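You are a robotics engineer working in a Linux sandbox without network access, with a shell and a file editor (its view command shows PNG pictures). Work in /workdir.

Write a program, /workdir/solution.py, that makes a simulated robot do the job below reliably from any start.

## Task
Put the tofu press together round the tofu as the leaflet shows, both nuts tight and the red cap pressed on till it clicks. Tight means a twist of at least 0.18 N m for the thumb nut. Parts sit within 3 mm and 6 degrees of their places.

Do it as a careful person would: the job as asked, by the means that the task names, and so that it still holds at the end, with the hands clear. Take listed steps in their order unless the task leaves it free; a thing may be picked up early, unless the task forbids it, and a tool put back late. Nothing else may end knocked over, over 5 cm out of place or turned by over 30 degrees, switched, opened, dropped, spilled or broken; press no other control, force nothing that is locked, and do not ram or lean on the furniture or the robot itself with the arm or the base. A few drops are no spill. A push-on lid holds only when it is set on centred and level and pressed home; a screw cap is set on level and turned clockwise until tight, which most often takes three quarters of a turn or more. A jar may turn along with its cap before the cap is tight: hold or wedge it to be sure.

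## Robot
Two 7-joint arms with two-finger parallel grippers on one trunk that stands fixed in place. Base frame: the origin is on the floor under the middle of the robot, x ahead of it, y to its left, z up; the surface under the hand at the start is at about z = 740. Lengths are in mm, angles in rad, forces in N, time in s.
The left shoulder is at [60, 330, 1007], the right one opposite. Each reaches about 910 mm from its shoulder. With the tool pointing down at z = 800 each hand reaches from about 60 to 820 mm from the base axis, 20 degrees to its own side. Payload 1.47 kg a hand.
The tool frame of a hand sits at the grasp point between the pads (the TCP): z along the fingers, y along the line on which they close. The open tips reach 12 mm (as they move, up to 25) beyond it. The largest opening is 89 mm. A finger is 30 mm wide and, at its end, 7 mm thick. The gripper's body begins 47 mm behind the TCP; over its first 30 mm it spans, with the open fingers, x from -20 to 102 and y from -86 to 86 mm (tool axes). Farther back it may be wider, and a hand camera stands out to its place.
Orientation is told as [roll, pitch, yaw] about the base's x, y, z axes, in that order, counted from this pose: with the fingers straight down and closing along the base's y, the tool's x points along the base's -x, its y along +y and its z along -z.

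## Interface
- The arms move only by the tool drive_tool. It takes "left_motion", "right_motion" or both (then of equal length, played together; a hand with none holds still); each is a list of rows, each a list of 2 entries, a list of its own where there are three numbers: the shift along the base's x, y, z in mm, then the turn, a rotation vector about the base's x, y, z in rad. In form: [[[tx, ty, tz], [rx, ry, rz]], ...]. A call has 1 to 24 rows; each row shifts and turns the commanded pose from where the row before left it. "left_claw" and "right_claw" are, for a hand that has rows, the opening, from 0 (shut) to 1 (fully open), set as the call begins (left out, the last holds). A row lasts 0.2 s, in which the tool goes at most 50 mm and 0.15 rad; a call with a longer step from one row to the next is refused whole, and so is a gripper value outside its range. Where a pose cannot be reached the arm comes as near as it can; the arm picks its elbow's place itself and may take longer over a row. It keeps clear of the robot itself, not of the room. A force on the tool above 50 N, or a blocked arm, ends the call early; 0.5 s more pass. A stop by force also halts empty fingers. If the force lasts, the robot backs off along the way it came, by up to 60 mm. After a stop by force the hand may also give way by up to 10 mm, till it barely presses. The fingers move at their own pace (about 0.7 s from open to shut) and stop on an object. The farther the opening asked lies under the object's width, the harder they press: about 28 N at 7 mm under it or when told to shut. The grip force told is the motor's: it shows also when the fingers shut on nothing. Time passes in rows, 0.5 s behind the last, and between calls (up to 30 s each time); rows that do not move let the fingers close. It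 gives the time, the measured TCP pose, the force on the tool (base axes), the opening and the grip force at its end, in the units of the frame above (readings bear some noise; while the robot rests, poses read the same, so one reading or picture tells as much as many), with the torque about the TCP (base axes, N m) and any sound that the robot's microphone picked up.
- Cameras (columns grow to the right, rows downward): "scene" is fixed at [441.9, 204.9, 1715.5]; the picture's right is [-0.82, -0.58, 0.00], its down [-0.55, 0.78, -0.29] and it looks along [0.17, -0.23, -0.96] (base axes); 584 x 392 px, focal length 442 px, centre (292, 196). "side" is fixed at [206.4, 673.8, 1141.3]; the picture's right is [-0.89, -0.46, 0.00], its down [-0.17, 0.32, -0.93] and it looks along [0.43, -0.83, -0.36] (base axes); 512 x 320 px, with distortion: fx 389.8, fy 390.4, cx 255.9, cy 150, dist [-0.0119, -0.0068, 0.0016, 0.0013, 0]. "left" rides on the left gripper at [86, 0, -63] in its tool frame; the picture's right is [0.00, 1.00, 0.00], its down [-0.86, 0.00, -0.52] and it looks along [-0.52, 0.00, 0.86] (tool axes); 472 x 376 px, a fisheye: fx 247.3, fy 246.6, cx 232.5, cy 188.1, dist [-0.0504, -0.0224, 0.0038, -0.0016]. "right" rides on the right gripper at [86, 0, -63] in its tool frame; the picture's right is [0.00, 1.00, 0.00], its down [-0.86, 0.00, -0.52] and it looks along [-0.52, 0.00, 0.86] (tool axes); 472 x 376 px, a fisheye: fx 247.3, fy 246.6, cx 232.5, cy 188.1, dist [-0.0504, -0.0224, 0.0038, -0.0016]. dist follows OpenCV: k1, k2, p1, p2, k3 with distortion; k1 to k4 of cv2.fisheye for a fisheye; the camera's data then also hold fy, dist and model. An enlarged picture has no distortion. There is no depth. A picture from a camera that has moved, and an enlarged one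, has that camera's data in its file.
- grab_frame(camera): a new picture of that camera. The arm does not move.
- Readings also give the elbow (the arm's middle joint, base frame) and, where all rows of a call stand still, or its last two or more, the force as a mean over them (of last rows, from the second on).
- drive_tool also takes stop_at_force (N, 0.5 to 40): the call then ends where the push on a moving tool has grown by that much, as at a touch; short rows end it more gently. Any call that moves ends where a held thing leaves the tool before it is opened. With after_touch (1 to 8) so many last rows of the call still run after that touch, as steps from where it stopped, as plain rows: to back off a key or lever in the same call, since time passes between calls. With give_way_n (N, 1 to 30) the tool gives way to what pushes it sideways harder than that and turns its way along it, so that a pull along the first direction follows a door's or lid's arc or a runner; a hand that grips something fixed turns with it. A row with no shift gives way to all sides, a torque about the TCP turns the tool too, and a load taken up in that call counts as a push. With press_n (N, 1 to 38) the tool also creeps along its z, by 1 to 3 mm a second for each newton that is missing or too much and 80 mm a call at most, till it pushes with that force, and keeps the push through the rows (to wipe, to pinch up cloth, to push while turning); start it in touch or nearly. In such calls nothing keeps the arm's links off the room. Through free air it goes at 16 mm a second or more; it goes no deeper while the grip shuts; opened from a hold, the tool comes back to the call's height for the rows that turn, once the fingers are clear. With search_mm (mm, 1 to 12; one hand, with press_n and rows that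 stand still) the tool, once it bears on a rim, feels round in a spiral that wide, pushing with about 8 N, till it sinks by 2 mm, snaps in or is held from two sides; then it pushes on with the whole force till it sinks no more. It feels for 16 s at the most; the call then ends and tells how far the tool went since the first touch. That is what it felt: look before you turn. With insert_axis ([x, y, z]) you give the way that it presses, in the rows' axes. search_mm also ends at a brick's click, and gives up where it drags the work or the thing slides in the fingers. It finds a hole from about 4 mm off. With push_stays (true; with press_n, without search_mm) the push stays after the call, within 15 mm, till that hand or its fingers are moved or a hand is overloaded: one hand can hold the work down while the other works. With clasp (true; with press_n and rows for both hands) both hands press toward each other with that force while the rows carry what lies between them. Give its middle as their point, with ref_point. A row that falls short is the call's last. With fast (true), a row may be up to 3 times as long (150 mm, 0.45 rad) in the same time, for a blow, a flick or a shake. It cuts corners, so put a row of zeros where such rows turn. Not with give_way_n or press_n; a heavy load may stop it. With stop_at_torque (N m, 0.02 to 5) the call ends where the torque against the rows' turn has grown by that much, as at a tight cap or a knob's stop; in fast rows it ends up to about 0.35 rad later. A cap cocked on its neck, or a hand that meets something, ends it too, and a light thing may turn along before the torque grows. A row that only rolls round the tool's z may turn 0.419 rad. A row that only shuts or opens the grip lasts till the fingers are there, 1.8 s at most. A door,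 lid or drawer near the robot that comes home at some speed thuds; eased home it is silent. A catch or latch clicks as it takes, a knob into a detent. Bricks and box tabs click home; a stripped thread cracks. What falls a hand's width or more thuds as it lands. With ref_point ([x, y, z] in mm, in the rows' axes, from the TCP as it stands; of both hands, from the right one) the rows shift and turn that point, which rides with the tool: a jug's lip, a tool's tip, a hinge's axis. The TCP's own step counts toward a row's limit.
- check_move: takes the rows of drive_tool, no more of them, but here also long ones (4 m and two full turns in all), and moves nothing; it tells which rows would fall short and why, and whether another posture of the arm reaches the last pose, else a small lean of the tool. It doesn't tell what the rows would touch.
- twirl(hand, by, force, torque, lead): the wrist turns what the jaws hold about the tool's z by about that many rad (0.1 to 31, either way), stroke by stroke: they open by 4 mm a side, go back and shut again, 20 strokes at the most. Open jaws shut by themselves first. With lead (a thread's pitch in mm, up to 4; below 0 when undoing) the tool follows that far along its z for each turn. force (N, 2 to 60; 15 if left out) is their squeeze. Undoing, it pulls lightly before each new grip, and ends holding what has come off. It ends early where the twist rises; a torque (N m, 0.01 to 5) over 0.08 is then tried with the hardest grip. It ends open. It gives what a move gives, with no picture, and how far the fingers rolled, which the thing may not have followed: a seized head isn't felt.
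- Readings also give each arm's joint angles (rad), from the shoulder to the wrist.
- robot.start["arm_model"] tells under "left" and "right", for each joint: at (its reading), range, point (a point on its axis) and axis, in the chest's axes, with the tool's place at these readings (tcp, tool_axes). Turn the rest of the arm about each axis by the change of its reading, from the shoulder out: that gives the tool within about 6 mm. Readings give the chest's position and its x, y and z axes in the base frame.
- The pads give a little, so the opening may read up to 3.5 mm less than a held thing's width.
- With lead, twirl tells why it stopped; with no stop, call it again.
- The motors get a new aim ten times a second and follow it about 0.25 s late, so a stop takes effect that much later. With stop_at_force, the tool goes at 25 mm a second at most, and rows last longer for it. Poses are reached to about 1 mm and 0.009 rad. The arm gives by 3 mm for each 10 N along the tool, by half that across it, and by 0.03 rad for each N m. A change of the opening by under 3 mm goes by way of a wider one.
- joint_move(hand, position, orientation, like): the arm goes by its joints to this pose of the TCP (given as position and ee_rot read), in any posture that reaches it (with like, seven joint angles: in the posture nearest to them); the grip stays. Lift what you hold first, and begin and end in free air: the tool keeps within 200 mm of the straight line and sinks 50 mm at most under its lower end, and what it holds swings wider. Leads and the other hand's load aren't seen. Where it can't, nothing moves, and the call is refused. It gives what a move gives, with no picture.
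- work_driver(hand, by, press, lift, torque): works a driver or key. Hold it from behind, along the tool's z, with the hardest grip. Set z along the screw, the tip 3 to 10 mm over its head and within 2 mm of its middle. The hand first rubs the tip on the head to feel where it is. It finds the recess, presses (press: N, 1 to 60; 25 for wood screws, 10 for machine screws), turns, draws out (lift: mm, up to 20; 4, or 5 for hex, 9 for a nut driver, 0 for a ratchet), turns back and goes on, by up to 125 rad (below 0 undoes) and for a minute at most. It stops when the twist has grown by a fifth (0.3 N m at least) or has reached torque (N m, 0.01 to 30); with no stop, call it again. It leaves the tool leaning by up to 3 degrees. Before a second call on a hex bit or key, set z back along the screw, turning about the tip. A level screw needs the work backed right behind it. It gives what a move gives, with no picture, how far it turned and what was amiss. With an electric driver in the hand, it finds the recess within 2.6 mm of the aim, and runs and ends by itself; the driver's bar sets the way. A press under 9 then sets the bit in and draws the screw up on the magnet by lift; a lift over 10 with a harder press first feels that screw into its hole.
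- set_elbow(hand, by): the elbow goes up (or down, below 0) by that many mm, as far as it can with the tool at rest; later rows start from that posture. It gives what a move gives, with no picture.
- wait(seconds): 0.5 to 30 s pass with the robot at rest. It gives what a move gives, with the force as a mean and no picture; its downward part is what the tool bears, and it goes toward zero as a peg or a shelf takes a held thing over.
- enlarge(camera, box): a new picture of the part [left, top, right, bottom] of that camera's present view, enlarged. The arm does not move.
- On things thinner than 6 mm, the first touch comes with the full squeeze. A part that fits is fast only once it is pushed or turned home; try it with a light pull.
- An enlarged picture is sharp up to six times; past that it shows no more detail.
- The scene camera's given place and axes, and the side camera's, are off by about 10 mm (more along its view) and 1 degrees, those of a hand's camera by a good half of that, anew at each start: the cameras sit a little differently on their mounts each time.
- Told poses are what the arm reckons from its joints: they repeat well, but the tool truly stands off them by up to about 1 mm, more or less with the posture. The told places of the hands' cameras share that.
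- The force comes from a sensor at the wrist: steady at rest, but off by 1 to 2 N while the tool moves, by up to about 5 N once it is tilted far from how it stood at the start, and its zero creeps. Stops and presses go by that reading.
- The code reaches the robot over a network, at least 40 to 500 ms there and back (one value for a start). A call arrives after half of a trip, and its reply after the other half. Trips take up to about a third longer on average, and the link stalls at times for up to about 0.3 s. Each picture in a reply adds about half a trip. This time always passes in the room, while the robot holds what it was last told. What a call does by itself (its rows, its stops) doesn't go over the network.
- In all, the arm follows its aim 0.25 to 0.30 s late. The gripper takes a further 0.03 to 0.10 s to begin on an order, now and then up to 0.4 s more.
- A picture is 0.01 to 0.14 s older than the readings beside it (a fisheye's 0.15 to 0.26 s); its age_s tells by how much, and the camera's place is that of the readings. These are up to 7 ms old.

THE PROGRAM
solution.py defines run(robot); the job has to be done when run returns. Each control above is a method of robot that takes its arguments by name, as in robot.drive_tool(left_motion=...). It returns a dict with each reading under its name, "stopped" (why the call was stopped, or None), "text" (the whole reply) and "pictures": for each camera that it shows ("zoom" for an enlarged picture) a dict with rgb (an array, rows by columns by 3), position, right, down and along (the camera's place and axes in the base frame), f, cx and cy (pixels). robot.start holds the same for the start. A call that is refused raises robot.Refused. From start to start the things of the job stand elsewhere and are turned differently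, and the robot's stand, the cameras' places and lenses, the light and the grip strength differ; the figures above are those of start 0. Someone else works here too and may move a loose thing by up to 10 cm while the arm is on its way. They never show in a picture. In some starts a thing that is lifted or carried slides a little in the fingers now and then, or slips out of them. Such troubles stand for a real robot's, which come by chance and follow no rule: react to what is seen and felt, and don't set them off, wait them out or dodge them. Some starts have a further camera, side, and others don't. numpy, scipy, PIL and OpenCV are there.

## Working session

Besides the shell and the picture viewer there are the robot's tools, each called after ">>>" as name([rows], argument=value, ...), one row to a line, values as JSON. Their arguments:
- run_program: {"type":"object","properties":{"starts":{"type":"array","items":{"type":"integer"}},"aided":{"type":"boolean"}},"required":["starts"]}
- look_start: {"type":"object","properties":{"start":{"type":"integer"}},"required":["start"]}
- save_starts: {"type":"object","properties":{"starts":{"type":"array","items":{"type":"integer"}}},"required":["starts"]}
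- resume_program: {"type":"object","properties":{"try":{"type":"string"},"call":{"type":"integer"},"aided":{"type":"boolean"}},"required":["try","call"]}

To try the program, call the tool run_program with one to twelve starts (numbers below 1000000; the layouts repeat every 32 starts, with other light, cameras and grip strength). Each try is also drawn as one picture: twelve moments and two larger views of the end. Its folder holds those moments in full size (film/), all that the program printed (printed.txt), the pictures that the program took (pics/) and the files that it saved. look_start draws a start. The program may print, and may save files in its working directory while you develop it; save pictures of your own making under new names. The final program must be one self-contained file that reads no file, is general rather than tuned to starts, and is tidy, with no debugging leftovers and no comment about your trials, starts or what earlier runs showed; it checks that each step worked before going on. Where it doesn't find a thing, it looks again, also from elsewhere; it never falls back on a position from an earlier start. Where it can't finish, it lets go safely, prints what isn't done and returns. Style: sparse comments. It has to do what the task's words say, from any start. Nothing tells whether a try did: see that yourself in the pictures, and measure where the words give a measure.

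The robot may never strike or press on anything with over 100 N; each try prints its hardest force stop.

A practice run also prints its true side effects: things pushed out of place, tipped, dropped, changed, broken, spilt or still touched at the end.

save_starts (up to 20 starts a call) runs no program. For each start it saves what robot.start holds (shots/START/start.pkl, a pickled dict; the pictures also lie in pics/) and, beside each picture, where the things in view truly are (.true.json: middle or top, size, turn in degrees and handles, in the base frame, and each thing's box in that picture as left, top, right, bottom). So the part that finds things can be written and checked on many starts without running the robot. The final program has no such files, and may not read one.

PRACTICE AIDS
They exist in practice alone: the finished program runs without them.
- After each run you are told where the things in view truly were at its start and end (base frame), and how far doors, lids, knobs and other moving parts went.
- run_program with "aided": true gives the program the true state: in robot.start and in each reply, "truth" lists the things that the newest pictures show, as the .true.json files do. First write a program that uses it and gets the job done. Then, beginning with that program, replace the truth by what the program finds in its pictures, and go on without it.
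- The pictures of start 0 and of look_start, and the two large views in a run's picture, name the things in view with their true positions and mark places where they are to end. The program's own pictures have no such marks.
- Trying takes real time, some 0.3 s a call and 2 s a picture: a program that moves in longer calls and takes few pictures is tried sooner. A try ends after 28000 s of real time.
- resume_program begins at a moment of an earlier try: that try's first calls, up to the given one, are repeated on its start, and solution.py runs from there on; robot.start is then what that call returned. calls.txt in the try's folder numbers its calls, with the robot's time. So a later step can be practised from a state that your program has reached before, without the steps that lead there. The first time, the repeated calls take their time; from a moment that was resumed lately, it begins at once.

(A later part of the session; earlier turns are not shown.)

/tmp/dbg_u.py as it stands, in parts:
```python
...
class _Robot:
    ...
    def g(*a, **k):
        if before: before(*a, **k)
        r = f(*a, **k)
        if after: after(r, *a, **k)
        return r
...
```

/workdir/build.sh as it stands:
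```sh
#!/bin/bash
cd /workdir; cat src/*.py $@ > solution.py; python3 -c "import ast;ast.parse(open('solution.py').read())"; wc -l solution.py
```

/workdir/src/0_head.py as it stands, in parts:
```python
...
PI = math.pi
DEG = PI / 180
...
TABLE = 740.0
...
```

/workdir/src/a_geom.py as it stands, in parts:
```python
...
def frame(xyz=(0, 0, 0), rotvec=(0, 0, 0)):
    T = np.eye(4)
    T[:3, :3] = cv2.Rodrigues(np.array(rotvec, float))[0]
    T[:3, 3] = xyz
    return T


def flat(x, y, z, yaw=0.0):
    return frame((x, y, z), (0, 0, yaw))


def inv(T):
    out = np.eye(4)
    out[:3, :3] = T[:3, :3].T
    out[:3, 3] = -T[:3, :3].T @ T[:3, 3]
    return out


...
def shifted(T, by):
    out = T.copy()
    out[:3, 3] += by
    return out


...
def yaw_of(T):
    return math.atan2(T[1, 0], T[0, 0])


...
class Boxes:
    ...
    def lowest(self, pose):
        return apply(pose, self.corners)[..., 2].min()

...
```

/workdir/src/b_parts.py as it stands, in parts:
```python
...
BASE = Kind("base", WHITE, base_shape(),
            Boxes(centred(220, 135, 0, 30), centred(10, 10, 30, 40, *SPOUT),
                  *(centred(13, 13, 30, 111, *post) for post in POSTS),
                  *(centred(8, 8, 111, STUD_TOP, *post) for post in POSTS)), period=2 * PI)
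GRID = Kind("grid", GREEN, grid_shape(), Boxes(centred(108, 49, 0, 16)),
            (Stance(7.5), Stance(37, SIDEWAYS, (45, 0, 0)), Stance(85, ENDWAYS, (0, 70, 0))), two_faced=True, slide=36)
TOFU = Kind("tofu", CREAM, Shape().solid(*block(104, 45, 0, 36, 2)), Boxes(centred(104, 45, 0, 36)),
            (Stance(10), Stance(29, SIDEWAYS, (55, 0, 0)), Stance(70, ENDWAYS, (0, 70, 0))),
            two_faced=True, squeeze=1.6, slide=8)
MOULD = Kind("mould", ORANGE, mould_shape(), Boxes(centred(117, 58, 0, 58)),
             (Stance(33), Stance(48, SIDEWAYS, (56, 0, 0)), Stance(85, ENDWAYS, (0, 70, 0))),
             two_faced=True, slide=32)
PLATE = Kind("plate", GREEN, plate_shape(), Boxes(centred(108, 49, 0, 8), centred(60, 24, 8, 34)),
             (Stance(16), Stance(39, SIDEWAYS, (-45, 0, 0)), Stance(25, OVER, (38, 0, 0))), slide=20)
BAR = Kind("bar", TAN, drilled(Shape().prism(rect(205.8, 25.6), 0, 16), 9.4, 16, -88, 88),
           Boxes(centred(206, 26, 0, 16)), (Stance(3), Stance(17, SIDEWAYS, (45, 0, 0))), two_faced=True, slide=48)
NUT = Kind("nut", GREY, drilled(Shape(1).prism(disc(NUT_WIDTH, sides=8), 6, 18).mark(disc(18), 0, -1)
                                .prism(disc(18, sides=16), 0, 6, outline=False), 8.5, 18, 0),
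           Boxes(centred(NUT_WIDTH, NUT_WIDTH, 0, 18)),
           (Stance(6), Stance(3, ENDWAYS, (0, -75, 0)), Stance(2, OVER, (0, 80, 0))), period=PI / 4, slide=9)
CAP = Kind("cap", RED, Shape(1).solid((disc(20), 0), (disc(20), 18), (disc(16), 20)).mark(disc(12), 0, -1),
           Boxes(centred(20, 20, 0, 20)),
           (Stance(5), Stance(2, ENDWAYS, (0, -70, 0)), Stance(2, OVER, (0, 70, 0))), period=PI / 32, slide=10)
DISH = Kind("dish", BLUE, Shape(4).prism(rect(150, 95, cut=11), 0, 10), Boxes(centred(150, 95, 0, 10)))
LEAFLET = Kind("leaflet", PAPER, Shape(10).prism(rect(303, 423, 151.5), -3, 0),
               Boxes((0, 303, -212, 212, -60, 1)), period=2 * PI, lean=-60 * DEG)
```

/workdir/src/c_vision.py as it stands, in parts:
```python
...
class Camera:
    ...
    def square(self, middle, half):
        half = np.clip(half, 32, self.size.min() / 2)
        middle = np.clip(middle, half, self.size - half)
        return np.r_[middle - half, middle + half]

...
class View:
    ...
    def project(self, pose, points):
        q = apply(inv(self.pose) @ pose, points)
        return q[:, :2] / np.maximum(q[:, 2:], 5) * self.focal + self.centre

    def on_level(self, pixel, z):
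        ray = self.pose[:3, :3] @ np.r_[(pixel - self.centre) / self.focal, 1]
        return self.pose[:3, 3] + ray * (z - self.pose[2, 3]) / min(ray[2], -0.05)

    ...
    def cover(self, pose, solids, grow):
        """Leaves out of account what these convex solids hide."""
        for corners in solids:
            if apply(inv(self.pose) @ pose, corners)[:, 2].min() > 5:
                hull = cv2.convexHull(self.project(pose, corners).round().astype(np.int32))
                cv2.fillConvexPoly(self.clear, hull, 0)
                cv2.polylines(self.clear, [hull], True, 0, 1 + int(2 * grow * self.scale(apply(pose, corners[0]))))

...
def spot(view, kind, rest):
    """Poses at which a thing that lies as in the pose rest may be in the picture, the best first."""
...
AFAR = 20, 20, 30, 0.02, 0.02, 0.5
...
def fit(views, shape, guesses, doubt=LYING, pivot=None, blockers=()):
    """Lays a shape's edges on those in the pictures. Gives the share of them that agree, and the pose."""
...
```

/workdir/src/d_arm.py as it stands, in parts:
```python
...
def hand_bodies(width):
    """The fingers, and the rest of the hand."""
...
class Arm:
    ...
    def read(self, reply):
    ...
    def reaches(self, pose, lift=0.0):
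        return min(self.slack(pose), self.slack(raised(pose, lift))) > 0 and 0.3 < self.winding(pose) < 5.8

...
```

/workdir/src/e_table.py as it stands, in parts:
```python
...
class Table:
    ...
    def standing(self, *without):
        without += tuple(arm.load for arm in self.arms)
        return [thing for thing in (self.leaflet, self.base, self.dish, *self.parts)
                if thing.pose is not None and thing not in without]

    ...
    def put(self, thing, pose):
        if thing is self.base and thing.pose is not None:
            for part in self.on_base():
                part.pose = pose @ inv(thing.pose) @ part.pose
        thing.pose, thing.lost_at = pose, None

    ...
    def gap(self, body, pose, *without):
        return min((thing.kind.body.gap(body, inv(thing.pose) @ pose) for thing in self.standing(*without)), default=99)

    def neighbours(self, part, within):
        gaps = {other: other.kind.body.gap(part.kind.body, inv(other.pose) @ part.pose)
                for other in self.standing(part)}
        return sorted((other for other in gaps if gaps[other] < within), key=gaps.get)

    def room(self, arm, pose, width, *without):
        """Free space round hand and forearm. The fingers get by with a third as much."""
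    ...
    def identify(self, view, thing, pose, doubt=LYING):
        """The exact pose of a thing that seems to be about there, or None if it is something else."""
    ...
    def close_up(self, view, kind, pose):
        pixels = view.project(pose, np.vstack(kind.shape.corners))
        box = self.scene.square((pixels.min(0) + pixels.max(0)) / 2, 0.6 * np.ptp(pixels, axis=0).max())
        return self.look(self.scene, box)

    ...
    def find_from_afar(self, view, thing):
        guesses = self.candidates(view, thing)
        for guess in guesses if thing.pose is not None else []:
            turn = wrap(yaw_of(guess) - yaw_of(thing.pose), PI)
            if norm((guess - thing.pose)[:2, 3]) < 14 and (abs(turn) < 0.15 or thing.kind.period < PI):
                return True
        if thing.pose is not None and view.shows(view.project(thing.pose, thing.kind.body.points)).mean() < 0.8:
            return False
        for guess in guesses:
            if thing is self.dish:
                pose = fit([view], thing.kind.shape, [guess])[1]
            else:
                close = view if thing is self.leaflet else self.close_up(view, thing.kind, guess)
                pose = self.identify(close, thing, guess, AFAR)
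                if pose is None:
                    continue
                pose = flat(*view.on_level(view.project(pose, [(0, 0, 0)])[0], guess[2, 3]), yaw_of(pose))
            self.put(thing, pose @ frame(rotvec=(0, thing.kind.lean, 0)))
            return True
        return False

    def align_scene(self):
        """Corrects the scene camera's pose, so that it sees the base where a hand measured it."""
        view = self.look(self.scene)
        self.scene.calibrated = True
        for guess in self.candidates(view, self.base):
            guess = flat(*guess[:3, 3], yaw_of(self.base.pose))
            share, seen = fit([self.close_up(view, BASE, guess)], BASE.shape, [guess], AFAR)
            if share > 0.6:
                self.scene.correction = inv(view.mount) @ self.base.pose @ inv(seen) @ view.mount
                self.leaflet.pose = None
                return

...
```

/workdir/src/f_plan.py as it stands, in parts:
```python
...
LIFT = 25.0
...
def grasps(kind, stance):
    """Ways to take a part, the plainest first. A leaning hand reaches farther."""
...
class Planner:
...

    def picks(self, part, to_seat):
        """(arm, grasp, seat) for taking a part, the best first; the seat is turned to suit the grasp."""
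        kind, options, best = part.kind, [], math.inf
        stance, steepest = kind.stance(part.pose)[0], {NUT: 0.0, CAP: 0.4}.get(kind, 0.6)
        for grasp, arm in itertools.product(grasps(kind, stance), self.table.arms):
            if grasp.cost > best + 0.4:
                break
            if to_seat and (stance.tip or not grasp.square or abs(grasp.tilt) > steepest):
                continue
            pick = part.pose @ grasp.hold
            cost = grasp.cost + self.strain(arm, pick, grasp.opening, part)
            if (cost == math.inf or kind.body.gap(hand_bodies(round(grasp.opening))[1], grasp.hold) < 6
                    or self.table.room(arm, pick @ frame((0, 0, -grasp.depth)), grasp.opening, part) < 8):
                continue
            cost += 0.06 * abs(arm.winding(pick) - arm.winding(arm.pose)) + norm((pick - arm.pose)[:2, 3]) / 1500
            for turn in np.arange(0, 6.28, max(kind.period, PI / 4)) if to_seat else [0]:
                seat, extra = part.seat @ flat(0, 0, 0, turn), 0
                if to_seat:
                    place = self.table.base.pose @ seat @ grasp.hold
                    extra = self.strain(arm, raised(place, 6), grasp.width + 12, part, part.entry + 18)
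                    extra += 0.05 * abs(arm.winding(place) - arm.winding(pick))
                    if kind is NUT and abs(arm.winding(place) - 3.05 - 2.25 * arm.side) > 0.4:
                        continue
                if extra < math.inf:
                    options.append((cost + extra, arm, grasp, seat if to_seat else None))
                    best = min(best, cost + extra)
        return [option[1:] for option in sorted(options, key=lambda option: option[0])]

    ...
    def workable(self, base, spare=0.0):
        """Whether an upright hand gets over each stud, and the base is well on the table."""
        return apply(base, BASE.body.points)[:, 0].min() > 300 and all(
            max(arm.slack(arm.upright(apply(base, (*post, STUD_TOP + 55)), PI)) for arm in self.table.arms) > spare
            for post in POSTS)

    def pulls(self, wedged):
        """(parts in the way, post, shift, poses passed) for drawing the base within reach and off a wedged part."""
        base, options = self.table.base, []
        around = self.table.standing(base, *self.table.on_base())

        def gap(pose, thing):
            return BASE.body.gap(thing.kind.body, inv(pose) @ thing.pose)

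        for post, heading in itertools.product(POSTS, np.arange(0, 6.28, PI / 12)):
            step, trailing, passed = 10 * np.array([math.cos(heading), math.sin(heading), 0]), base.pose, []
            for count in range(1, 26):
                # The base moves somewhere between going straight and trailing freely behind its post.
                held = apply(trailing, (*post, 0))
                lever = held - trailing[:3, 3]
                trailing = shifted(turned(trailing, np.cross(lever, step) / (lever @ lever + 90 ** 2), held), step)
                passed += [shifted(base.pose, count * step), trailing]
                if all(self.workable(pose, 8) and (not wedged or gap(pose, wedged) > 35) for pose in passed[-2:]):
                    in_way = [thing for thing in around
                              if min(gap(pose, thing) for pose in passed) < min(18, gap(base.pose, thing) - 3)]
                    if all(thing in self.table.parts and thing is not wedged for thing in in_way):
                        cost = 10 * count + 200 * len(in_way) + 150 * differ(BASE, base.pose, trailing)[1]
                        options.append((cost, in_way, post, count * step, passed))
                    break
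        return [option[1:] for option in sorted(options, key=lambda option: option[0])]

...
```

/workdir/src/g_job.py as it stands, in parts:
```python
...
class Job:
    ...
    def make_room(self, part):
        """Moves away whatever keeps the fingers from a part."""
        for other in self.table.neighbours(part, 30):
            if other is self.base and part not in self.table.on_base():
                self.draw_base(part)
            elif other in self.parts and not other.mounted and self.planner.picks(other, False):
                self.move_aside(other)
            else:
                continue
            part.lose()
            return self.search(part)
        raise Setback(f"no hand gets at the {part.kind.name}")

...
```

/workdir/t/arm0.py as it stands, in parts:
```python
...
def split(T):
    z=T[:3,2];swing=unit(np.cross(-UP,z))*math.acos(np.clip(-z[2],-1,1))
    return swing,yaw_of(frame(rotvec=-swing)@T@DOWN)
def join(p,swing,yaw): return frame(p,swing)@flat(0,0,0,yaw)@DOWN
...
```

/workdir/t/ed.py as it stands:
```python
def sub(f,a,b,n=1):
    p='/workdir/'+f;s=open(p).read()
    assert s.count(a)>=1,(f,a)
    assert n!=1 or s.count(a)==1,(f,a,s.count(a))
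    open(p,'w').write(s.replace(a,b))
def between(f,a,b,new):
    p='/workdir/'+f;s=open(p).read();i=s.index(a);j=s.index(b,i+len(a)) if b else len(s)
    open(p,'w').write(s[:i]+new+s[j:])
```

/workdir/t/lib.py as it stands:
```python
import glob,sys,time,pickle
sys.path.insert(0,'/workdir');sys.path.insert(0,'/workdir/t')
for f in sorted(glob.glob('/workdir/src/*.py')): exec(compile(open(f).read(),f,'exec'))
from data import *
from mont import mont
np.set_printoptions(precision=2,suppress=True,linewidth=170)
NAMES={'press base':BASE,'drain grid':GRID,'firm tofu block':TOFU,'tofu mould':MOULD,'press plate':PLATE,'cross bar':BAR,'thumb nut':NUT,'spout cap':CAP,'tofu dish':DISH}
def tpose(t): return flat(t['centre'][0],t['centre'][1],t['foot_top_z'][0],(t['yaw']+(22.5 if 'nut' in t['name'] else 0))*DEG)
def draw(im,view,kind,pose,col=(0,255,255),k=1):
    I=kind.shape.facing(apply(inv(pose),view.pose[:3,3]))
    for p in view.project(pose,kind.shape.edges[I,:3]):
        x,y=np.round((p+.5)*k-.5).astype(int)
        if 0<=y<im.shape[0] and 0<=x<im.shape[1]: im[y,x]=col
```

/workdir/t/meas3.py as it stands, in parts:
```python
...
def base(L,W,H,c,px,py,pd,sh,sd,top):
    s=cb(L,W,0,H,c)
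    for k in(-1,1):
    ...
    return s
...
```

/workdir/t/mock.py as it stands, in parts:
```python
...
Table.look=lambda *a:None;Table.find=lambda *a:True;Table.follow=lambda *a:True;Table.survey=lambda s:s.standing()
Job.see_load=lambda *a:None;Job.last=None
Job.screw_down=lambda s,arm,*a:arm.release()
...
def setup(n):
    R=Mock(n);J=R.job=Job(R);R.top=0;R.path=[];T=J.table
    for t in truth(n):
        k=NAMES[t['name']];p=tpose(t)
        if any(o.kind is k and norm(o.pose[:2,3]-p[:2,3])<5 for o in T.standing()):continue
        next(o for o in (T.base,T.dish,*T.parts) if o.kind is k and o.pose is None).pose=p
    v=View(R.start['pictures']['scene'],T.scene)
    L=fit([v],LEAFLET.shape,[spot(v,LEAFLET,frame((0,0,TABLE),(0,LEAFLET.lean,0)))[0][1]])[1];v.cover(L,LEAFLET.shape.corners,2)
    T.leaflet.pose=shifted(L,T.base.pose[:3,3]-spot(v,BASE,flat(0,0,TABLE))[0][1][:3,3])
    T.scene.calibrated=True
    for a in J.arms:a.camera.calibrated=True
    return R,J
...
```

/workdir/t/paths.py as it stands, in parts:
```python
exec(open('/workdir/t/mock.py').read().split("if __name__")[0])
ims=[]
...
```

View /workdir/t/a.png

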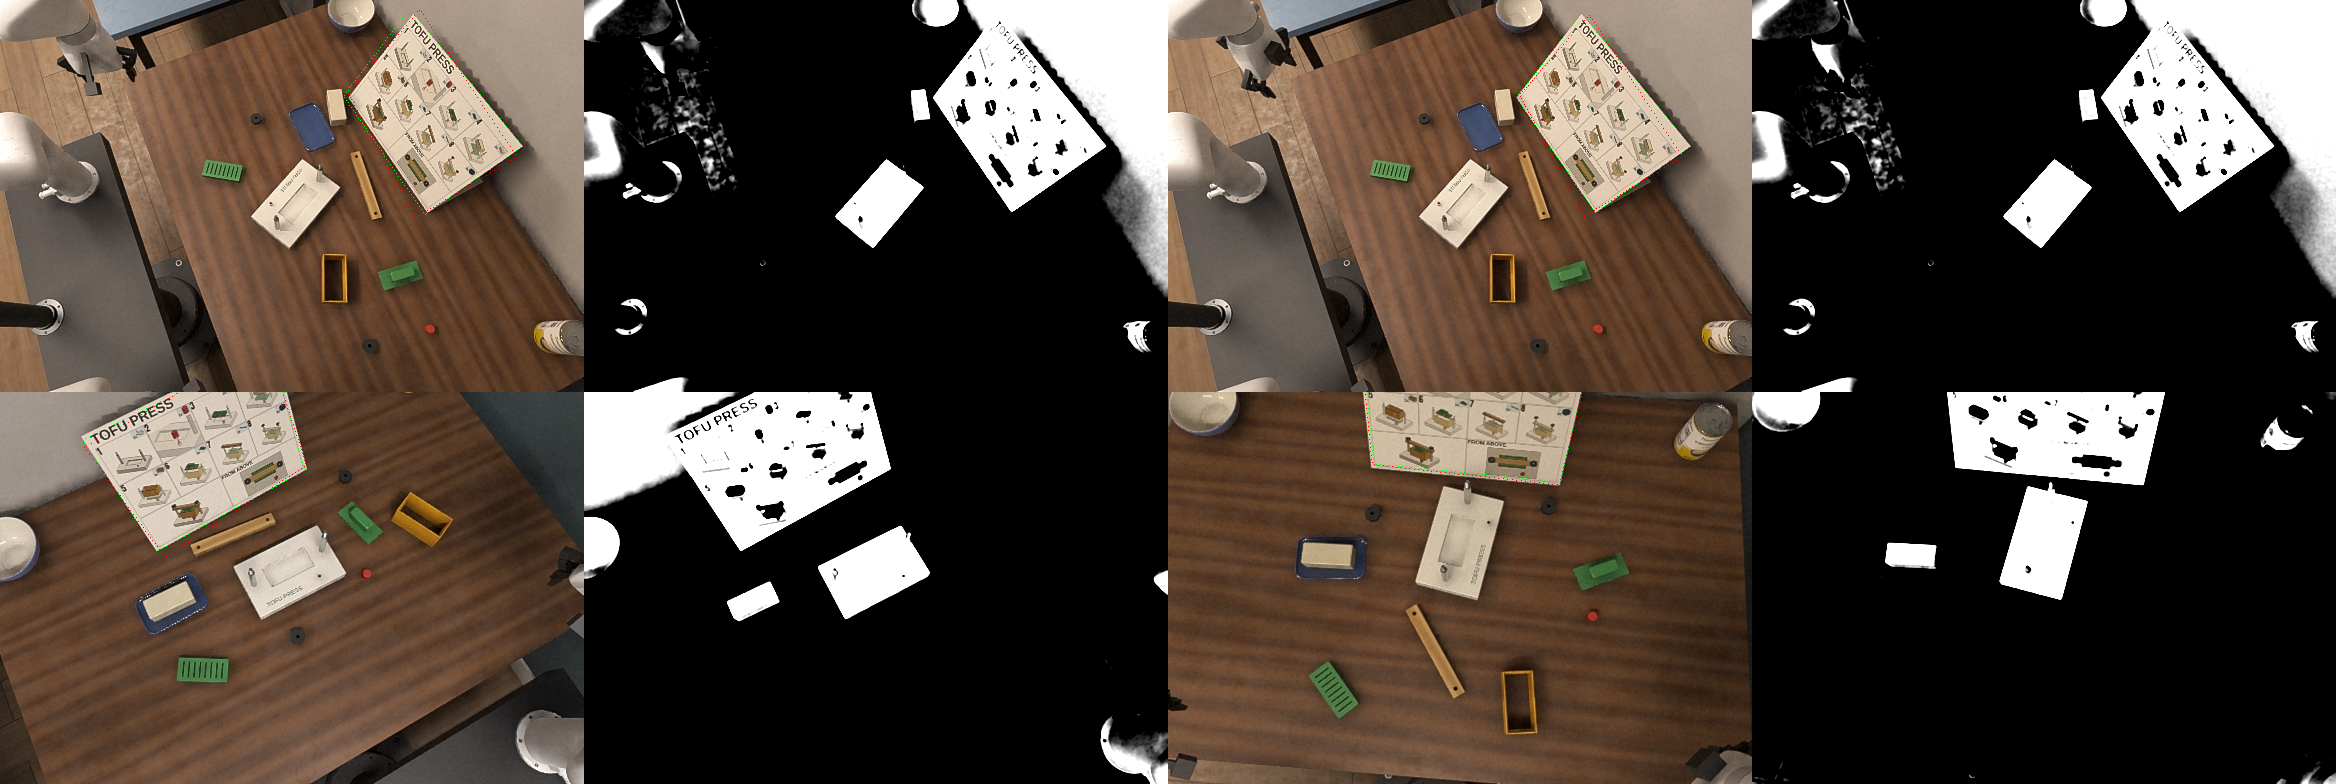

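```bash
cd /workdir; cat > t/p.py <<'E'
exec(open('t/ed.py').read())
between('src/e_table.py','''        for guess in guesses:
            if thing is self.dish:''','''    def align_scene''','''        for guess in guesses:
            pose = self.identify_from_afar(view, thing, guess)
            if pose is not None:
                foot = view.on_level(view.project(pose, [(0, 0, 0)])[0], guess[2, 3])
                self.put(thing, flat(*foot, yaw_of(pose)) @ frame(rotvec=(0, thing.kind.lean, 0)))
                return True
        return False

    def identify_from_afar(self, view, thing, guess):
        if thing is self.dish:
            return fit([view], DISH.shape, [guess])[1]
        if thing is self.leaflet:
            share, pose = fit([view], LEAFLET.shape, [shifted(guess, (x, 0, 0)) for x in (-10, 0, 10)], AFAR)
            return pose if share > 0.5 else None
        return self.identify(self.close_up(view, thing.kind, guess), thing, guess, AFAR)

''')
sub('src/f_plan.py','''            if (cost == math.inf or kind.body.gap(hand_bodies(round(grasp.opening))[1], grasp.hold) < 6
                    or self.table.room(arm, pick @ frame((0, 0, -grasp.depth)), grasp.opening, part) < 8):
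                continue
''','''            if cost == math.inf or not self.unhindered(arm, part, grasp):
                continue
''')
sub('src/f_plan.py','''    def picks(self, part, to_seat):''','''    def unhindered(self, arm, part, grasp):
        """Whether the fingers get in, and the part pushes nothing away as they turn it square."""
        body, pick = part.kind.body, part.pose @ grasp.hold
        return (body.gap(hand_bodies(round(grasp.opening))[1], grasp.hold) > 6
                and self.table.room(arm, pick @ frame((0, 0, -grasp.depth)), grasp.opening, part) > 8
                and (grasp.square or part.kind.period < PI or self.table.gap(body, pick @ inv(grasp.shut), part)
                     > min(0, self.table.gap(body, part.pose, part)) - 2))

    def picks(self, part, to_seat):''')
sub('src/f_plan.py','''            return BASE.body.gap(thing.kind.body, inv(pose) @ thing.pose)

''','''            return BASE.body.gap(thing.kind.body, inv(pose) @ thing.pose)

        def serves(pose):
            return self.workable(pose, 8) and (not wedged or gap(pose, wedged) > gap(base.pose, wedged) + 35)

''')
sub('src/f_plan.py','''if all(self.workable(pose, 8) and (not wedged or gap(pose, wedged) > 35) for pose in passed[-2:]):''','''if all(map(serves, passed[-2:])):''')
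sub('src/g_job.py','''self.table.neighbours(part, 30):''','''self.table.neighbours(part, 90):''')
sub('t/mock.py','''    L=fit([v],LEAFLET.shape,[spot(v,LEAFLET,frame((0,0,TABLE),(0,LEAFLET.lean,0)))[0][1]])[1];v.cover(L,LEAFLET.shape.corners,2)
    T.leaflet.pose=shifted(L,T.base.pose[:3,3]-spot(v,BASE,flat(0,0,TABLE))[0][1][:3,3])
''','''    x,y,a=[(949,17,-86),(951,81,-88),(961,100,-89),(970,53,-90),(961,-23,-92),(930,-156,-92),(979,-69,-89),(950,91,-90),(958,16,-90),(963,-26,-91),(1002,51,-86),(913,57,-89),(950,-54,-91),(976,-161,-89),(962,58,-92),(999,-80,-87)][n%32]
    T.leaflet.pose=flat(x,y,TABLE,(a+90)*DEG)@frame((-95,0,0),(0,LEAFLET.lean,0))
''')
sub('t/mock.py','''Job.see_load=lambda *a:None;''','''Job.see_load=lambda *a:None;fit=lambda v,s,g,*a,**k:(1,g[len(g)//2]);''')
E
python3 t/p.py; (python3 t/mock.py 13 3 0 1 2 4 5 6 > t/m1.txt 2>&1 &  python3 t/mock.py 7 8 9 10 11 12 14 15 > t/m2.txt 2>&1; wait); cat t/m1.txt t/m2.txt
```

```text
13 [ 881. -163.] DRAG [-21.21 -21.21] cap r t0 c0.0 top65 | grid r t20 c0.6 top97 | tofu r t10 c0.2 top65 | mould r t10 c0.2 top99 | plate r t0 c0.0 top111 | bar r t30 c2.5 RELAY bar r t0 c0.0 top158 | nut l t0 c0.0 RELAY nut r t0 c0.0 top158 | nut r t0 c0.0 top158 | sim 352s calls 176 cpu 41s
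3 [875.  53.] cap r t0 c0.0 top85 | grid l t20 c0.6 top65 | tofu l t10 c0.2 top65 | mould l t10 c0.2 top125 | plate l t20 c0.3 top111 | bar r t0 c0.0 top158 | nut l t0 c0.0 top158 | nut r t55 c1.2 RELAY nut r t0 c0.0 top158 | sim 316s calls 156 cpu 43s
0 [854.  10.] cap r t0 c0.0 top63 | grid l t20 c0.6 top65 | tofu l t10 c0.2 top89 | mould r t10 c0.2 top99 | plate r t0 c0.0 top111 | bar l t10 c1.1 RELAY bar l t0 c0.0 top158 | nut l t0 c0.0 top158 | nut r t10 c0.2 RELAY nut r t0 c0.0 top158 | sim 335s calls 165 cpu 64s
1 [856.  78.] cap r t30 c0.5 RELAY cap l t0 c0.0 top95 | grid l t20 c0.6 top53 | tofu l t10 c0.2 top63 | mould r t10 c0.2 top99 | plate r t-10 c0.2 top111 | bar l t0 c0.5 RELAY bar l t0 c0.0 top158 | nut l t0 c0.0 top158 | nut l t0 c0.0 top158 | sim 340s calls 170 cpu 65s
2 [866.  98.] DRAG [-30.   0.] cap l t0 c0.0 top75 | grid l t20 c0.6 top65 | tofu l t10 c0.2 top63 | mould r t20 c0.5 top99 | plate r t-10 c0.2 top111 | bar l t10 c1.1 RELAY bar l t0 c0.0 top158 | nut l t0 c0.0 top158 | nut r t0 c0.0 top158 | sim 332s calls 164 cpu 61s
4 [866. -20.] DRAG [-91.92 -91.92] cap r t0 c0.0 top63 | grid l t20 c0.6 top53 | tofu l t10 c0.2 top63 | mould l t10 c0.2 top99 | plate r t0 c0.0 top111 | bar r t0 c0.0 top158 | nut l t0 c0.1 top158 | nut r t15 c0.3 RELAY nut r t0 c0.0 top158 | sim 346s calls 172 cpu 46s
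5 [ 835. -153.] cap r t0 c0.0 top63 | grid r t0 c0.5   NEAR 1.7 [692.47 -60.   791.67]
   NEAR 0.3 [692.47 -60.   790.27]
   NEAR 0.3 [692.47 -60.   790.27]
   NEAR 0.3 [692.47 -60.   790.27]
   NEAR 0.3 [692.47 -60.   790.27]
 top65 | tofu l t10 c0.2 top65 | mould r t10 c0.2 top99 | plate r t0 c0.0 top111 | bar r t0 c0.0 top158 | nut l t0 c0.0 top158 | nut r t0 c0.0 top158 | sim 292s calls 144 cpu 40s
6 [884. -71.] cap r t0 c0.0 top75 | grid r t20 c0.6 top65 | tofu l t10 c0.2 top65 | mould r t-10 c0.6 top99 | plate r t0 c0.0 top111 | bar r t30 c0.5 top158 | nut r t0 c0.0 top158 | nut r t-10 c0.2 RELAY nut r t0 c0.0 top158 | sim 295s calls 148 cpu 50s
7 [855.  91.] cap r t0 c0.0 top75 | grid l t20 c0.6 top53 | tofu l t10 c0.2 top63 | mould r t30 c1.1 top99 | plate r t0 c0.0 top111 | bar l t10 c1.1 RELAY bar l t0 c0.0 top158 | nut l t0 c0.0 top158 | nut r t0 c0.1 top158 | sim 322s calls 163 cpu 39s
8 [863.  16.] cap r t-5 c0.1 top95 | grid l t20 c0.6 top65 | tofu l t10 c0.2 top69 | mould l t10 c0.2 top99 | plate r t0 c0.0 top111 | bar r t10 c1.1 RELAY bar r t0 c0.0 top158 | nut l t0 c0.0 top158 | nut r t0 c0.0 top158 | sim 310s calls 158 cpu 27s
9 [868. -24.] cap r t0 c0.0 top75 | grid l t20 c0.6 top53 | tofu l t10 c0.2 top63 | mould l t10 c0.2 top99 | plate r t0 c0.0 top111 | bar l t20 c1.2 RELAY bar l t0 c0.0 top158 | nut l t0 c0.0 top158 | nut r t0 c0.0 top158 | sim 323s calls 161 cpu 47s
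10 [907.  44.] cap r t-5 c0.1 top63 | grid r t20 c0.6 top65 | tofu l t-20 c1.3 RELAY tofu l t10 c0.2 top65 | mould r t10 c0.2 top99 | plate r t0 c0.0 top111 | bar r t40 c1.1 RELAY bar r t0 c0.0 top158 | nut l t0 c0.0 top158 | nut r t0 c0.0 top158 | sim 349s calls 168 cpu 32s
11 [818.  55.] cap r t0 c0.0 top95 | grid l t20 c0.6 top65 | tofu l t10 c0.2 top65 | mould r t10 c0.2 top99 | plate r t10 c0.2 top111 | bar r t40 c1.3 RELAY bar r t10 c0.2 top158 | nut l t0 c0.0 top158 | nut l t0 c0.0 top158 | sim 303s calls 150 cpu 57s
12 [855. -52.] cap r t-15 c0.3 top105 | grid l t20 c0.6 top65 | tofu l t10 c0.2 top65 | mould r t10 c0.2 top99 | plate r t0 c0.0 top111 | bar l t30 c0.8 top158 | nut l t0 c0.0 top158 | nut r t0 c0.0 top158 | sim 288s calls 144 cpu 35s
14 [867.  61.] DRAG [-77.27 -20.71] cap r t15 c0.3 top63 | grid r t20 c0.6 top53 | tofu l t0 c0.0 RELAY tofu r t10 c0.2 top63 | mould r t10 c0.2 top99 | plate r t0 c0.0 top111 | bar l t30 c0.5 RELAY bar r t0 c0.0 top158 | nut l t0 c0.0 RELAY nut r t0 c0.0 top158 | nut r t0 c0.0 top158 | sim 394s calls 195 cpu 31s
15 [904. -85.] cap r t0 c0.0 top75 | grid r t20 c0.6 top55 | tofu l t10 c0.2 top63 | mould r t20 c0.3 top99 | plate r t0 c0.0 top111 | bar l t40 c3.2 RELAY bar l t0 c0.0 top158 | nut l t0 c0.0 top158 | nut r t0 c0.0 top158 | sim 318s calls 158 cpu 41s
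```

```bash
cd /workdir; cat > t/q7.py <<'E'
exec(open('/workdir/t/mock.py').read().split("if __name__")[0])
for n in range(16):
    R,J=setup(n);T=J.table
    print(n,f"sh{J.arms[0].shoulder.round()}",' '.join(f"{t.kind.name[:3]}({t.pose[0,3]:.0f},{t.pose[1,3]:.0f},{yaw_of(t.pose)/DEG%180:.0f}|{min(norm(t.pose[:3,3]-a.shoulder) for a in J.arms):.0f})" for t in T.standing(T.dish,T.leaflet)))
E
python3 t/q7.py
```

```text
0 sh[  60.  330. 1007.] bas(645,-30,90|710) cap(557,-185,7|582) gri(537,242,60|554) tof(707,241,89|704) mou(608,-365,25|611) pla(678,-241,13|679) bar(792,43,86|830) nut(503,26,60|600) nut(799,-270,66|788)
1 sh[  60.  330. 1007.] bas(639,96,94|679) cap(806,-1,56|858) gri(563,379,118|572) tof(498,210,87|527) mou(659,-266,175|659) pla(563,-132,23|603) bar(799,290,82|787) nut(516,92,8|580) nut(425,7,50|556)
2 sh[  60.  330. 1007.] bas(685,96,90|719) cap(373,-111,90|466) gri(507,45,90|594) tof(733,458,158|735) mou(706,-197,83|712) pla(720,-319,0|712) bar(803,109,81|820) nut(416,297,130|446) nut(707,-80,162|743)
3 sh[  60.  330. 1007.] bas(522,-9,45|623) cap(599,-222,35|611) gri(424,209,23|467) tof(624,371,154|625) mou(415,-279,62|447) pla(773,56,174|809) bar(711,-147,103|727) nut(489,296,7|506) nut(900,-193,104|892)
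4 sh[  60.  330. 1007.] bas(709,-22,169|766) cap(569,-306,116|575) gri(383,212,42|435) tof(659,255,91|658) mou(386,-160,7|454) pla(669,-324,114|665) bar(476,15,34|586) nut(761,174,18|766) nut(803,-206,124|799)
5 sh[  60.  330. 1007.] bas(676,-27,104|737) cap(505,-239,49|527) gri(487,212,161|517) tof(604,372,78|607) mou(612,-275,137|616) pla(678,-427,107|680) bar(464,-54,35|557) nut(421,306,164|450) nut(772,-272,6|763)
6 sh[  60.  330. 1007.] bas(545,-160,142|579) cap(677,-409,89|677) gri(559,148,80|595) tof(716,397,86|712) mou(829,-416,142|819) pla(577,-355,164|583) bar(765,-105,90|787) nut(539,9,78|636) nut(793,-258,162|784)
7 sh[  60.  330. 1007.] bas(499,4,154|608) cap(669,-238,156|671) gri(686,112,79|715) tof(727,421,119|724) mou(880,-298,1|863) pla(681,-433,116|684) bar(822,155,90|826) nut(554,265,168|565) nut(766,-205,64|765)
8 sh[  60.  330. 1007.] bas(501,19,176|602) cap(773,-241,94|767) gri(591,260,175|598) tof(744,142,64|757) mou(539,-143,153|579) pla(650,-374,141|649) bar(799,-68,94|828) nut(575,367,74|581) nut(657,-229,68|662)
9 sh[  60.  330. 1007.] bas(603,49,24|667) cap(479,-234,111|506) gri(483,343,121|500) tof(676,467,134|685) mou(427,-145,170|490) pla(711,-171,10|721) bar(803,52,90|837) nut(601,337,168|603) nut(652,-385,8|652)
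10 sh[  60.  330. 1007.] bas(601,8,26|684) cap(765,-429,179|760) gri(451,186,145|495) tof(837,232,71|827) mou(600,-222,64|612) pla(766,-283,172|756) bar(802,-23,79|846) nut(604,300,158|607) nut(609,-401,28|615)
11 sh[  60.  330. 1007.] bas(639,77,95|686) cap(640,-128,145|670) gri(480,324,137|498) tof(491,183,69|528) mou(732,-247,13|728) pla(547,-316,47|556) bar(761,68,86|795) nut(595,267,108|601) nut(501,-146,82|547)
12 sh[  60.  330. 1007.] bas(615,-10,87|694) cap(780,-206,40|778) gri(397,172,19|458) tof(597,232,89|608) mou(756,-310,87|746) pla(668,-236,101|671) bar(764,-14,98|817) nut(490,38,16|584) nut(525,-206,110|550)
13 sh[  60.  330. 1007.] bas(707,-112,98|733) cap(770,-299,9|759) gri(526,210,17|550) tof(567,99,109|618) mou(714,-543,156|738) pla(500,-43,98|589) bar(838,-101,88|854) nut(658,267,142|658) nut(457,-301,68|479)
14 sh[  60.  330. 1007.] bas(705,-111,44|731) cap(799,-295,130|786) gri(535,190,28|562) tof(678,338,90|671) mou(487,-257,100|509) pla(421,-100,97|504) bar(793,153,104|800) nut(506,312,150|520) nut(711,-359,88|704)
15 sh[  60.  330. 1007.] bas(499,-93,149|566) cap(646,-480,60|661) gri(585,156,163|614) tof(439,248,36|471) mou(826,-487,22|826) pla(744,-127,51|762) bar(850,61,82|876) nut(712,402,150|708) nut(497,-289,176|514)
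```

```bash
cd /workdir; cat > t/q8.py <<'E'
exec(open('/workdir/t/mock.py').read().split("if __name")[0])
R,J=setup(0);T=J.table;arm=J.arms[1]
for kind in (CAP,NUT,GRID,TOFU,MOULD,PLATE,BAR):
    out=[]
    G=grasps(kind,kind.stances[0])
    for yaw in (0,30,50,70,90)[:1 if kind.period<PI else 5]:
        best=700
        for g in G:
            while True:
                r=math.sqrt((best+3)**2-267**2)
                p=flat(60+r,-330,TABLE,yaw*DEG)@g.hold
                if p[2,2]<-0.5 and arm.reaches(p,LIFT) and hand_bodies(round(g.opening))[1].lowest(p)>TABLE+8 and kind.body.gap(hand_bodies(round(g.opening))[1], g.hold) > 6: best+=3
                else: break
        out.append(best)
    print(kind.name,len(G),out,flush=True)
E
python3 t/q8.py
```

```text
cap 4544 [919]
nut 5120 [922]
grid 1530 [949, 943, 928, 889, 841]
tofu 2430 [925, 922, 919, 895, 853]
mould 2430 [949, 943, 934, 904, 859]
plate 4860 [937, 934, 928, 925, 925]
bar 2430 [964, 955, 943, 907, 862]
```

```bash
cd /workdir; mkdir -p bak/v2i; cp src/*.py bak/v2i/; ./build.sh t/debug.py; awk 'length>120' src/*.py; python3 -c "import ast;ast.parse(open('solution.py').read())"; df -h . | tail -1
```

```text
1904 solution.py
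/dev/vda        252G   13G   69G  16% /
```

>>> run_program(starts=[139,141,163,173,143,138,136,140], aided=true)

```text
start 139: the program ran to its end; ended at 683 s after 400 calls; force stops 0; side effects: none; picture: runs/031_start139/film.png
truly, at the start (base frame, mm): press base middle [639.0, 77.0, 807.0], turned -85.0 degrees; drain grid middle [480.0, 324.0, 748.0], turned 137.0 degrees; firm tofu block middle [491.0, 183.0, 758.0], turned 69.0 degrees; tofu mould middle [733.0, -247.0, 769.0], turned -167.0 degrees; press plate middle [547.0, -316.0, 757.0], turned 47.0 degrees; cross bar middle [761.0, 69.0, 748.0], turned -94.0 degrees; thumb nut middle [595.0, 267.0, 749.0], turned 85.0 degrees; thumb nut middle [501.0, -146.0, 749.0], turned 59.0 degrees; spout cap middle [640.0, -127.0, 750.0], turned -35.0 degrees; tofu dish middle [695.0, 310.0, 745.0], turned -90.0 degrees
truly, at the end (base frame, mm): press base middle [640.0, 76.0, 807.0], turned -85.0 degrees; drain grid middle [647.0, 77.0, 772.0], turned 95.0 degrees; firm tofu block middle [647.0, 77.0, 798.0], turned 96.0 degrees; tofu mould middle [648.0, 77.0, 799.0], turned -85.0 degrees; press plate middle [648.0, 77.0, 833.0], turned 95.0 degrees; cross bar middle [648.0, 77.0, 859.0], turned -85.0 degrees; thumb nut middle [640.0, 165.0, 876.0], turned 40.0 degrees; thumb nut middle [656.0, -11.0, 876.0], turned 86.0 degrees; spout cap middle [596.0, 22.0, 780.0], turned 97.0 degrees
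The press is put together.
calls 400 pictures 96 sim 682 real 1129 cpu 94

start 141: the program ran to its end; ended at 778 s after 468 calls; force stops 0; side effects: none; picture: runs/031_start141/film.png
truly, at the start (base frame, mm): press base middle [707.0, -112.0, 807.0], turned -82.0 degrees; drain grid middle [526.0, 210.0, 748.0], turned -163.0 degrees; firm tofu block middle [567.0, 99.0, 758.0], turned 109.0 degrees; tofu mould middle [714.0, -543.0, 769.0], turned 156.0 degrees; press plate middle [500.0, -43.0, 757.0], turned 98.0 degrees; cross bar middle [838.0, -101.0, 748.0], turned -92.0 degrees; thumb nut middle [658.0, 267.0, 749.0], turned -60.0 degrees; thumb nut middle [457.0, -301.0, 749.0], turned -134.0 degrees; spout cap middle [770.0, -299.0, 750.0], turned -171.0 degrees
truly, at the end (base frame, mm): press base middle [672.0, -145.0, 807.0], turned -93.0 degrees; drain grid middle [680.0, -146.0, 772.0], turned 87.0 degrees; firm tofu block middle [680.0, -146.0, 798.0], turned 88.0 degrees; tofu mould middle [680.0, -145.0, 799.0], turned -93.0 degrees; press plate middle [680.0, -146.0, 833.0], turned 87.0 degrees; cross bar middle [681.0, -146.0, 859.0], turned 87.0 degrees; thumb nut middle [684.0, -58.0, 876.0], turned 31.0 degrees; thumb nut middle [676.0, -234.0, 876.0], turned -149.0 degrees; spout cap middle [622.0, -193.0, 780.0], turned -166.0 degrees
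The press is put together.
calls 468 pictures 115 sim 778 real 1185 cpu 95

start 163: the program ran to its end; ended at 727 s after 411 calls; force stops 0; side effects: none; picture: runs/031_start163/film.png
truly, at the start (base frame, mm): press base middle [522.0, -9.0, 807.0], turned -135.0 degrees; drain grid middle [424.0, 209.0, 748.0], turned -157.0 degrees; firm tofu block middle [624.0, 371.0, 758.0], turned 154.0 degrees; tofu mould middle [415.0, -279.0, 769.0], turned -118.0 degrees; press plate middle [773.0, 56.0, 757.0], turned 174.0 degrees; cross bar middle [711.0, -147.0, 748.0], turned -77.0 degrees; thumb nut middle [489.0, 296.0, 749.0], turned -15.0 degrees; thumb nut middle [900.0, -193.0, 749.0], turned 81.0 degrees; spout cap middle [599.0, -222.0, 750.0], turned -145.0 degrees; tofu dish middle [695.0, 210.0, 745.0], turned -90.0 degrees
truly, at the end (base frame, mm): press base middle [522.0, -10.0, 807.0], turned -135.0 degrees; drain grid middle [528.0, -16.0, 772.0], turned -135.0 degrees; firm tofu block middle [528.0, -17.0, 798.0], turned 45.0 degrees; tofu mould middle [528.0, -16.0, 799.0], turned 45.0 degrees; press plate middle [528.0, -17.0, 833.0], turned -134.0 degrees; cross bar middle [528.0, -16.0, 859.0], turned -135.0 degrees; thumb nut middle [590.0, 46.0, 876.0], turned -54.0 degrees; thumb nut middle [465.0, -78.0, 876.0], turned 169.0 degrees; spout cap middle [453.0, -12.0, 780.0], turned -153.0 degrees
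The press is put together.
calls 411 pictures 94 sim 727 real 1176 cpu 83

start 173: the program ran to its end; ended at 379 s after 231 calls; force stops 3, the hardest at 50 N; side effects: tp mould is still touched; picture: runs/031_start173/film.png
truly, at the start (base frame, mm): press base middle [707.0, -112.0, 807.0], turned -82.0 degrees; drain grid middle [526.0, 210.0, 748.0], turned -163.0 degrees; firm tofu block middle [567.0, 99.0, 758.0], turned 109.0 degrees; tofu mould middle [714.0, -543.0, 769.0], turned 156.0 degrees; press plate middle [500.0, -43.0, 757.0], turned 98.0 degrees; cross bar middle [838.0, -101.0, 748.0], turned -92.0 degrees; thumb nut middle [658.0, 267.0, 749.0], turned -60.0 degrees; thumb nut middle [457.0, -301.0, 749.0], turned -134.0 degrees; spout cap middle [770.0, -299.0, 750.0], turned -171.0 degrees; tofu dish middle [745.0, 160.0, 745.0], turned -90.0 degrees
truly, at the end (base frame, mm): press base middle [696.0, -127.0, 807.0], turned -78.0 degrees; drain grid middle [704.0, -126.0, 772.0], turned 102.0 degrees; firm tofu block middle [709.0, -125.0, 798.0], turned 107.0 degrees; tofu mould middle [501.0, -191.0, 769.0], turned -18.0 degrees; press plate middle [500.0, -43.0, 757.0], turned 98.0 degrees; cross bar middle [838.0, -101.0, 748.0], turned -92.0 degrees; thumb nut middle [658.0, 267.0, 749.0], turned -60.0 degrees; thumb nut middle [457.0, -301.0, 749.0], turned -134.0 degrees; spout cap middle [659.0, -186.0, 780.0], turned -120.0 degrees; tofu dish middle [745.0, 160.0, 745.0], turned -90.0 degrees
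Setback: the mould has shifted in the fingers.
Setback: the right hand met something on its way.
Setback: the right hand met something on its way.
Setback: the right hand met something on its way.
Setback: the right hand falls short of its aim.
Setback: the right hand falls short of its aim.
Setback: the right hand falls short of its aim.
Setback: the right hand met something on its way.
Setback: the right hand was stopped: stopped in row 5 (right hand): the force on the tool passed its limit at 50 N (the readings are from after the stop).
Setback: the right hand met something on its way.
Not in place: mould, plate, bar, nut, nut.
calls 231 pictures 66 sim 379 real 590 cpu 64

start 143: the program ran to its end; ended at 653 s after 400 calls; force stops 0; side effects: none; picture: runs/031_start143/film.png
truly, at the start (base frame, mm): press base middle [499.0, -93.0, 807.0], turned -31.0 degrees; drain grid middle [585.0, 156.0, 748.0], turned -17.0 degrees; firm tofu block middle [439.0, 248.0, 758.0], turned -144.0 degrees; tofu mould middle [826.0, -487.0, 769.0], turned -158.0 degrees; press plate middle [744.0, -127.0, 757.0], turned -129.0 degrees; cross bar middle [850.0, 61.0, 748.0], turned 82.0 degrees; thumb nut middle [712.0, 402.0, 749.0], turned 127.0 degrees; thumb nut middle [497.0, -289.0, 749.0], turned 154.0 degrees; spout cap middle [646.0, -480.0, 750.0], turned 60.0 degrees; tofu dish middle [745.0, 160.0, 745.0], turned -90.0 degrees
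truly, at the end (base frame, mm): press base middle [498.0, -93.0, 807.0], turned -31.0 degrees; drain grid middle [503.0, -86.0, 772.0], turned -31.0 degrees; firm tofu block middle [503.0, -86.0, 798.0], turned -31.0 degrees; tofu mould middle [503.0, -86.0, 799.0], turned -31.0 degrees; press plate middle [502.0, -86.0, 833.0], turned -31.0 degrees; cross bar middle [502.0, -86.0, 859.0], turned 149.0 degrees; thumb nut middle [427.0, -41.0, 876.0], turned -127.0 degrees; thumb nut middle [578.0, -132.0, 876.0], turned 142.0 degrees; spout cap middle [516.0, -160.0, 781.0], turned 75.0 degrees
The press is put together.
calls 400 pictures 94 sim 653 real 1043 cpu 83

start 138: the program ran to its end; ended at 666 s after 421 calls; force stops 0; side effects: none; picture: runs/031_start138/film.png
truly, at the start (base frame, mm): press base middle [601.0, 8.0, 807.0], turned -154.0 degrees; drain grid middle [451.0, 186.0, 748.0], turned -35.0 degrees; firm tofu block middle [837.0, 232.0, 758.0], turned -109.0 degrees; tofu mould middle [600.0, -222.0, 769.0], turned -116.0 degrees; press plate middle [766.0, -283.0, 757.0], turned 172.0 degrees; cross bar middle [802.0, -23.0, 748.0], turned -101.0 degrees; thumb nut middle [604.0, 300.0, 749.0], turned -45.0 degrees; thumb nut middle [609.0, -401.0, 749.0], turned 5.0 degrees; spout cap middle [765.0, -429.0, 750.0], turned -1.0 degrees; tofu dish middle [745.0, 210.0, 745.0], turned -90.0 degrees
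truly, at the end (base frame, mm): press base middle [601.0, 8.0, 807.0], turned -154.0 degrees; drain grid middle [605.0, 1.0, 772.0], turned 26.0 degrees; firm tofu block middle [605.0, 2.0, 798.0], turned -155.0 degrees; tofu mould middle [605.0, 1.0, 799.0], turned -154.0 degrees; press plate middle [605.0, 1.0, 833.0], turned -154.0 degrees; cross bar middle [604.0, 1.0, 859.0], turned -155.0 degrees; thumb nut middle [683.0, 39.0, 876.0], turned -26.0 degrees; thumb nut middle [525.0, -37.0, 876.0], turned 107.0 degrees; spout cap middle [535.0, 30.0, 780.0], turned 70.0 degrees
The press is put together.
calls 421 pictures 97 sim 666 real 1045 cpu 72

start 136: the program ran to its end; ended at 674 s after 422 calls; force stops 0; side effects: none; picture: runs/031_start136/film.png
truly, at the start (base frame, mm): press base middle [501.0, 19.0, 807.0], turned 176.0 degrees; drain grid middle [591.0, 260.0, 748.0], turned 175.0 degrees; firm tofu block middle [744.0, 142.0, 762.0], turned -116.0 degrees; tofu mould middle [539.0, -143.0, 769.0], turned 153.0 degrees; press plate middle [650.0, -374.0, 757.0], turned 141.0 degrees; cross bar middle [799.0, -68.0, 748.0], turned 94.0 degrees; thumb nut middle [575.0, 367.0, 749.0], turned 51.0 degrees; thumb nut middle [657.0, -229.0, 749.0], turned -135.0 degrees; spout cap middle [773.0, -241.0, 750.0], turned -86.0 degrees
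truly, at the end (base frame, mm): press base middle [500.0, 18.0, 807.0], turned 176.0 degrees; drain grid middle [500.0, 10.0, 772.0], turned 176.0 degrees; firm tofu block middle [501.0, 9.0, 798.0], turned 176.0 degrees; tofu mould middle [501.0, 10.0, 799.0], turned 176.0 degrees; press plate middle [500.0, 10.0, 833.0], turned 176.0 degrees; cross bar middle [499.0, 10.0, 859.0], turned -4.0 degrees; thumb nut middle [412.0, 17.0, 876.0], turned 31.0 degrees; thumb nut middle [588.0, 4.0, 876.0], turned 33.0 degrees; spout cap middle [454.0, 70.0, 780.0], turned -57.0 degrees
Setback: too few views of the base agree.
The press is put together.
calls 422 pictures 101 sim 674 real 1066 cpu 94

start 140: the program ran to its end; ended at 643 s after 408 calls; force stops 0; side effects: none; picture: runs/031_start140/film.png
truly, at the start (base frame, mm): press base middle [615.0, -10.0, 807.0], turned -93.0 degrees; drain grid middle [397.0, 172.0, 748.0], turned -161.0 degrees; firm tofu block middle [597.0, 232.0, 758.0], turned -91.0 degrees; tofu mould middle [756.0, -310.0, 769.0], turned -93.0 degrees; press plate middle [668.0, -236.0, 757.0], turned -79.0 degrees; cross bar middle [764.0, -14.0, 748.0], turned -82.0 degrees; thumb nut middle [490.0, 38.0, 749.0], turned 174.0 degrees; thumb nut middle [525.0, -206.0, 749.0], turned 87.0 degrees; spout cap middle [780.0, -206.0, 750.0], turned -140.0 degrees; tofu dish middle [695.0, 210.0, 745.0], turned -90.0 degrees
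truly, at the end (base frame, mm): press base middle [615.0, -10.0, 807.0], turned -93.0 degrees; drain grid middle [623.0, -10.0, 772.0], turned -93.0 degrees; firm tofu block middle [623.0, -10.0, 798.0], turned -93.0 degrees; tofu mould middle [623.0, -10.0, 799.0], turned -93.0 degrees; press plate middle [623.0, -9.0, 833.0], turned -93.0 degrees; cross bar middle [623.0, -10.0, 859.0], turned -93.0 degrees; thumb nut middle [627.0, 78.0, 876.0], turned 169.0 degrees; thumb nut middle [618.0, -98.0, 876.0], turned -55.0 degrees; spout cap middle [564.0, -57.0, 780.0], turned -153.0 degrees
The press is put together.
calls 408 pictures 97 sim 644 real 1044 cpu 75
```

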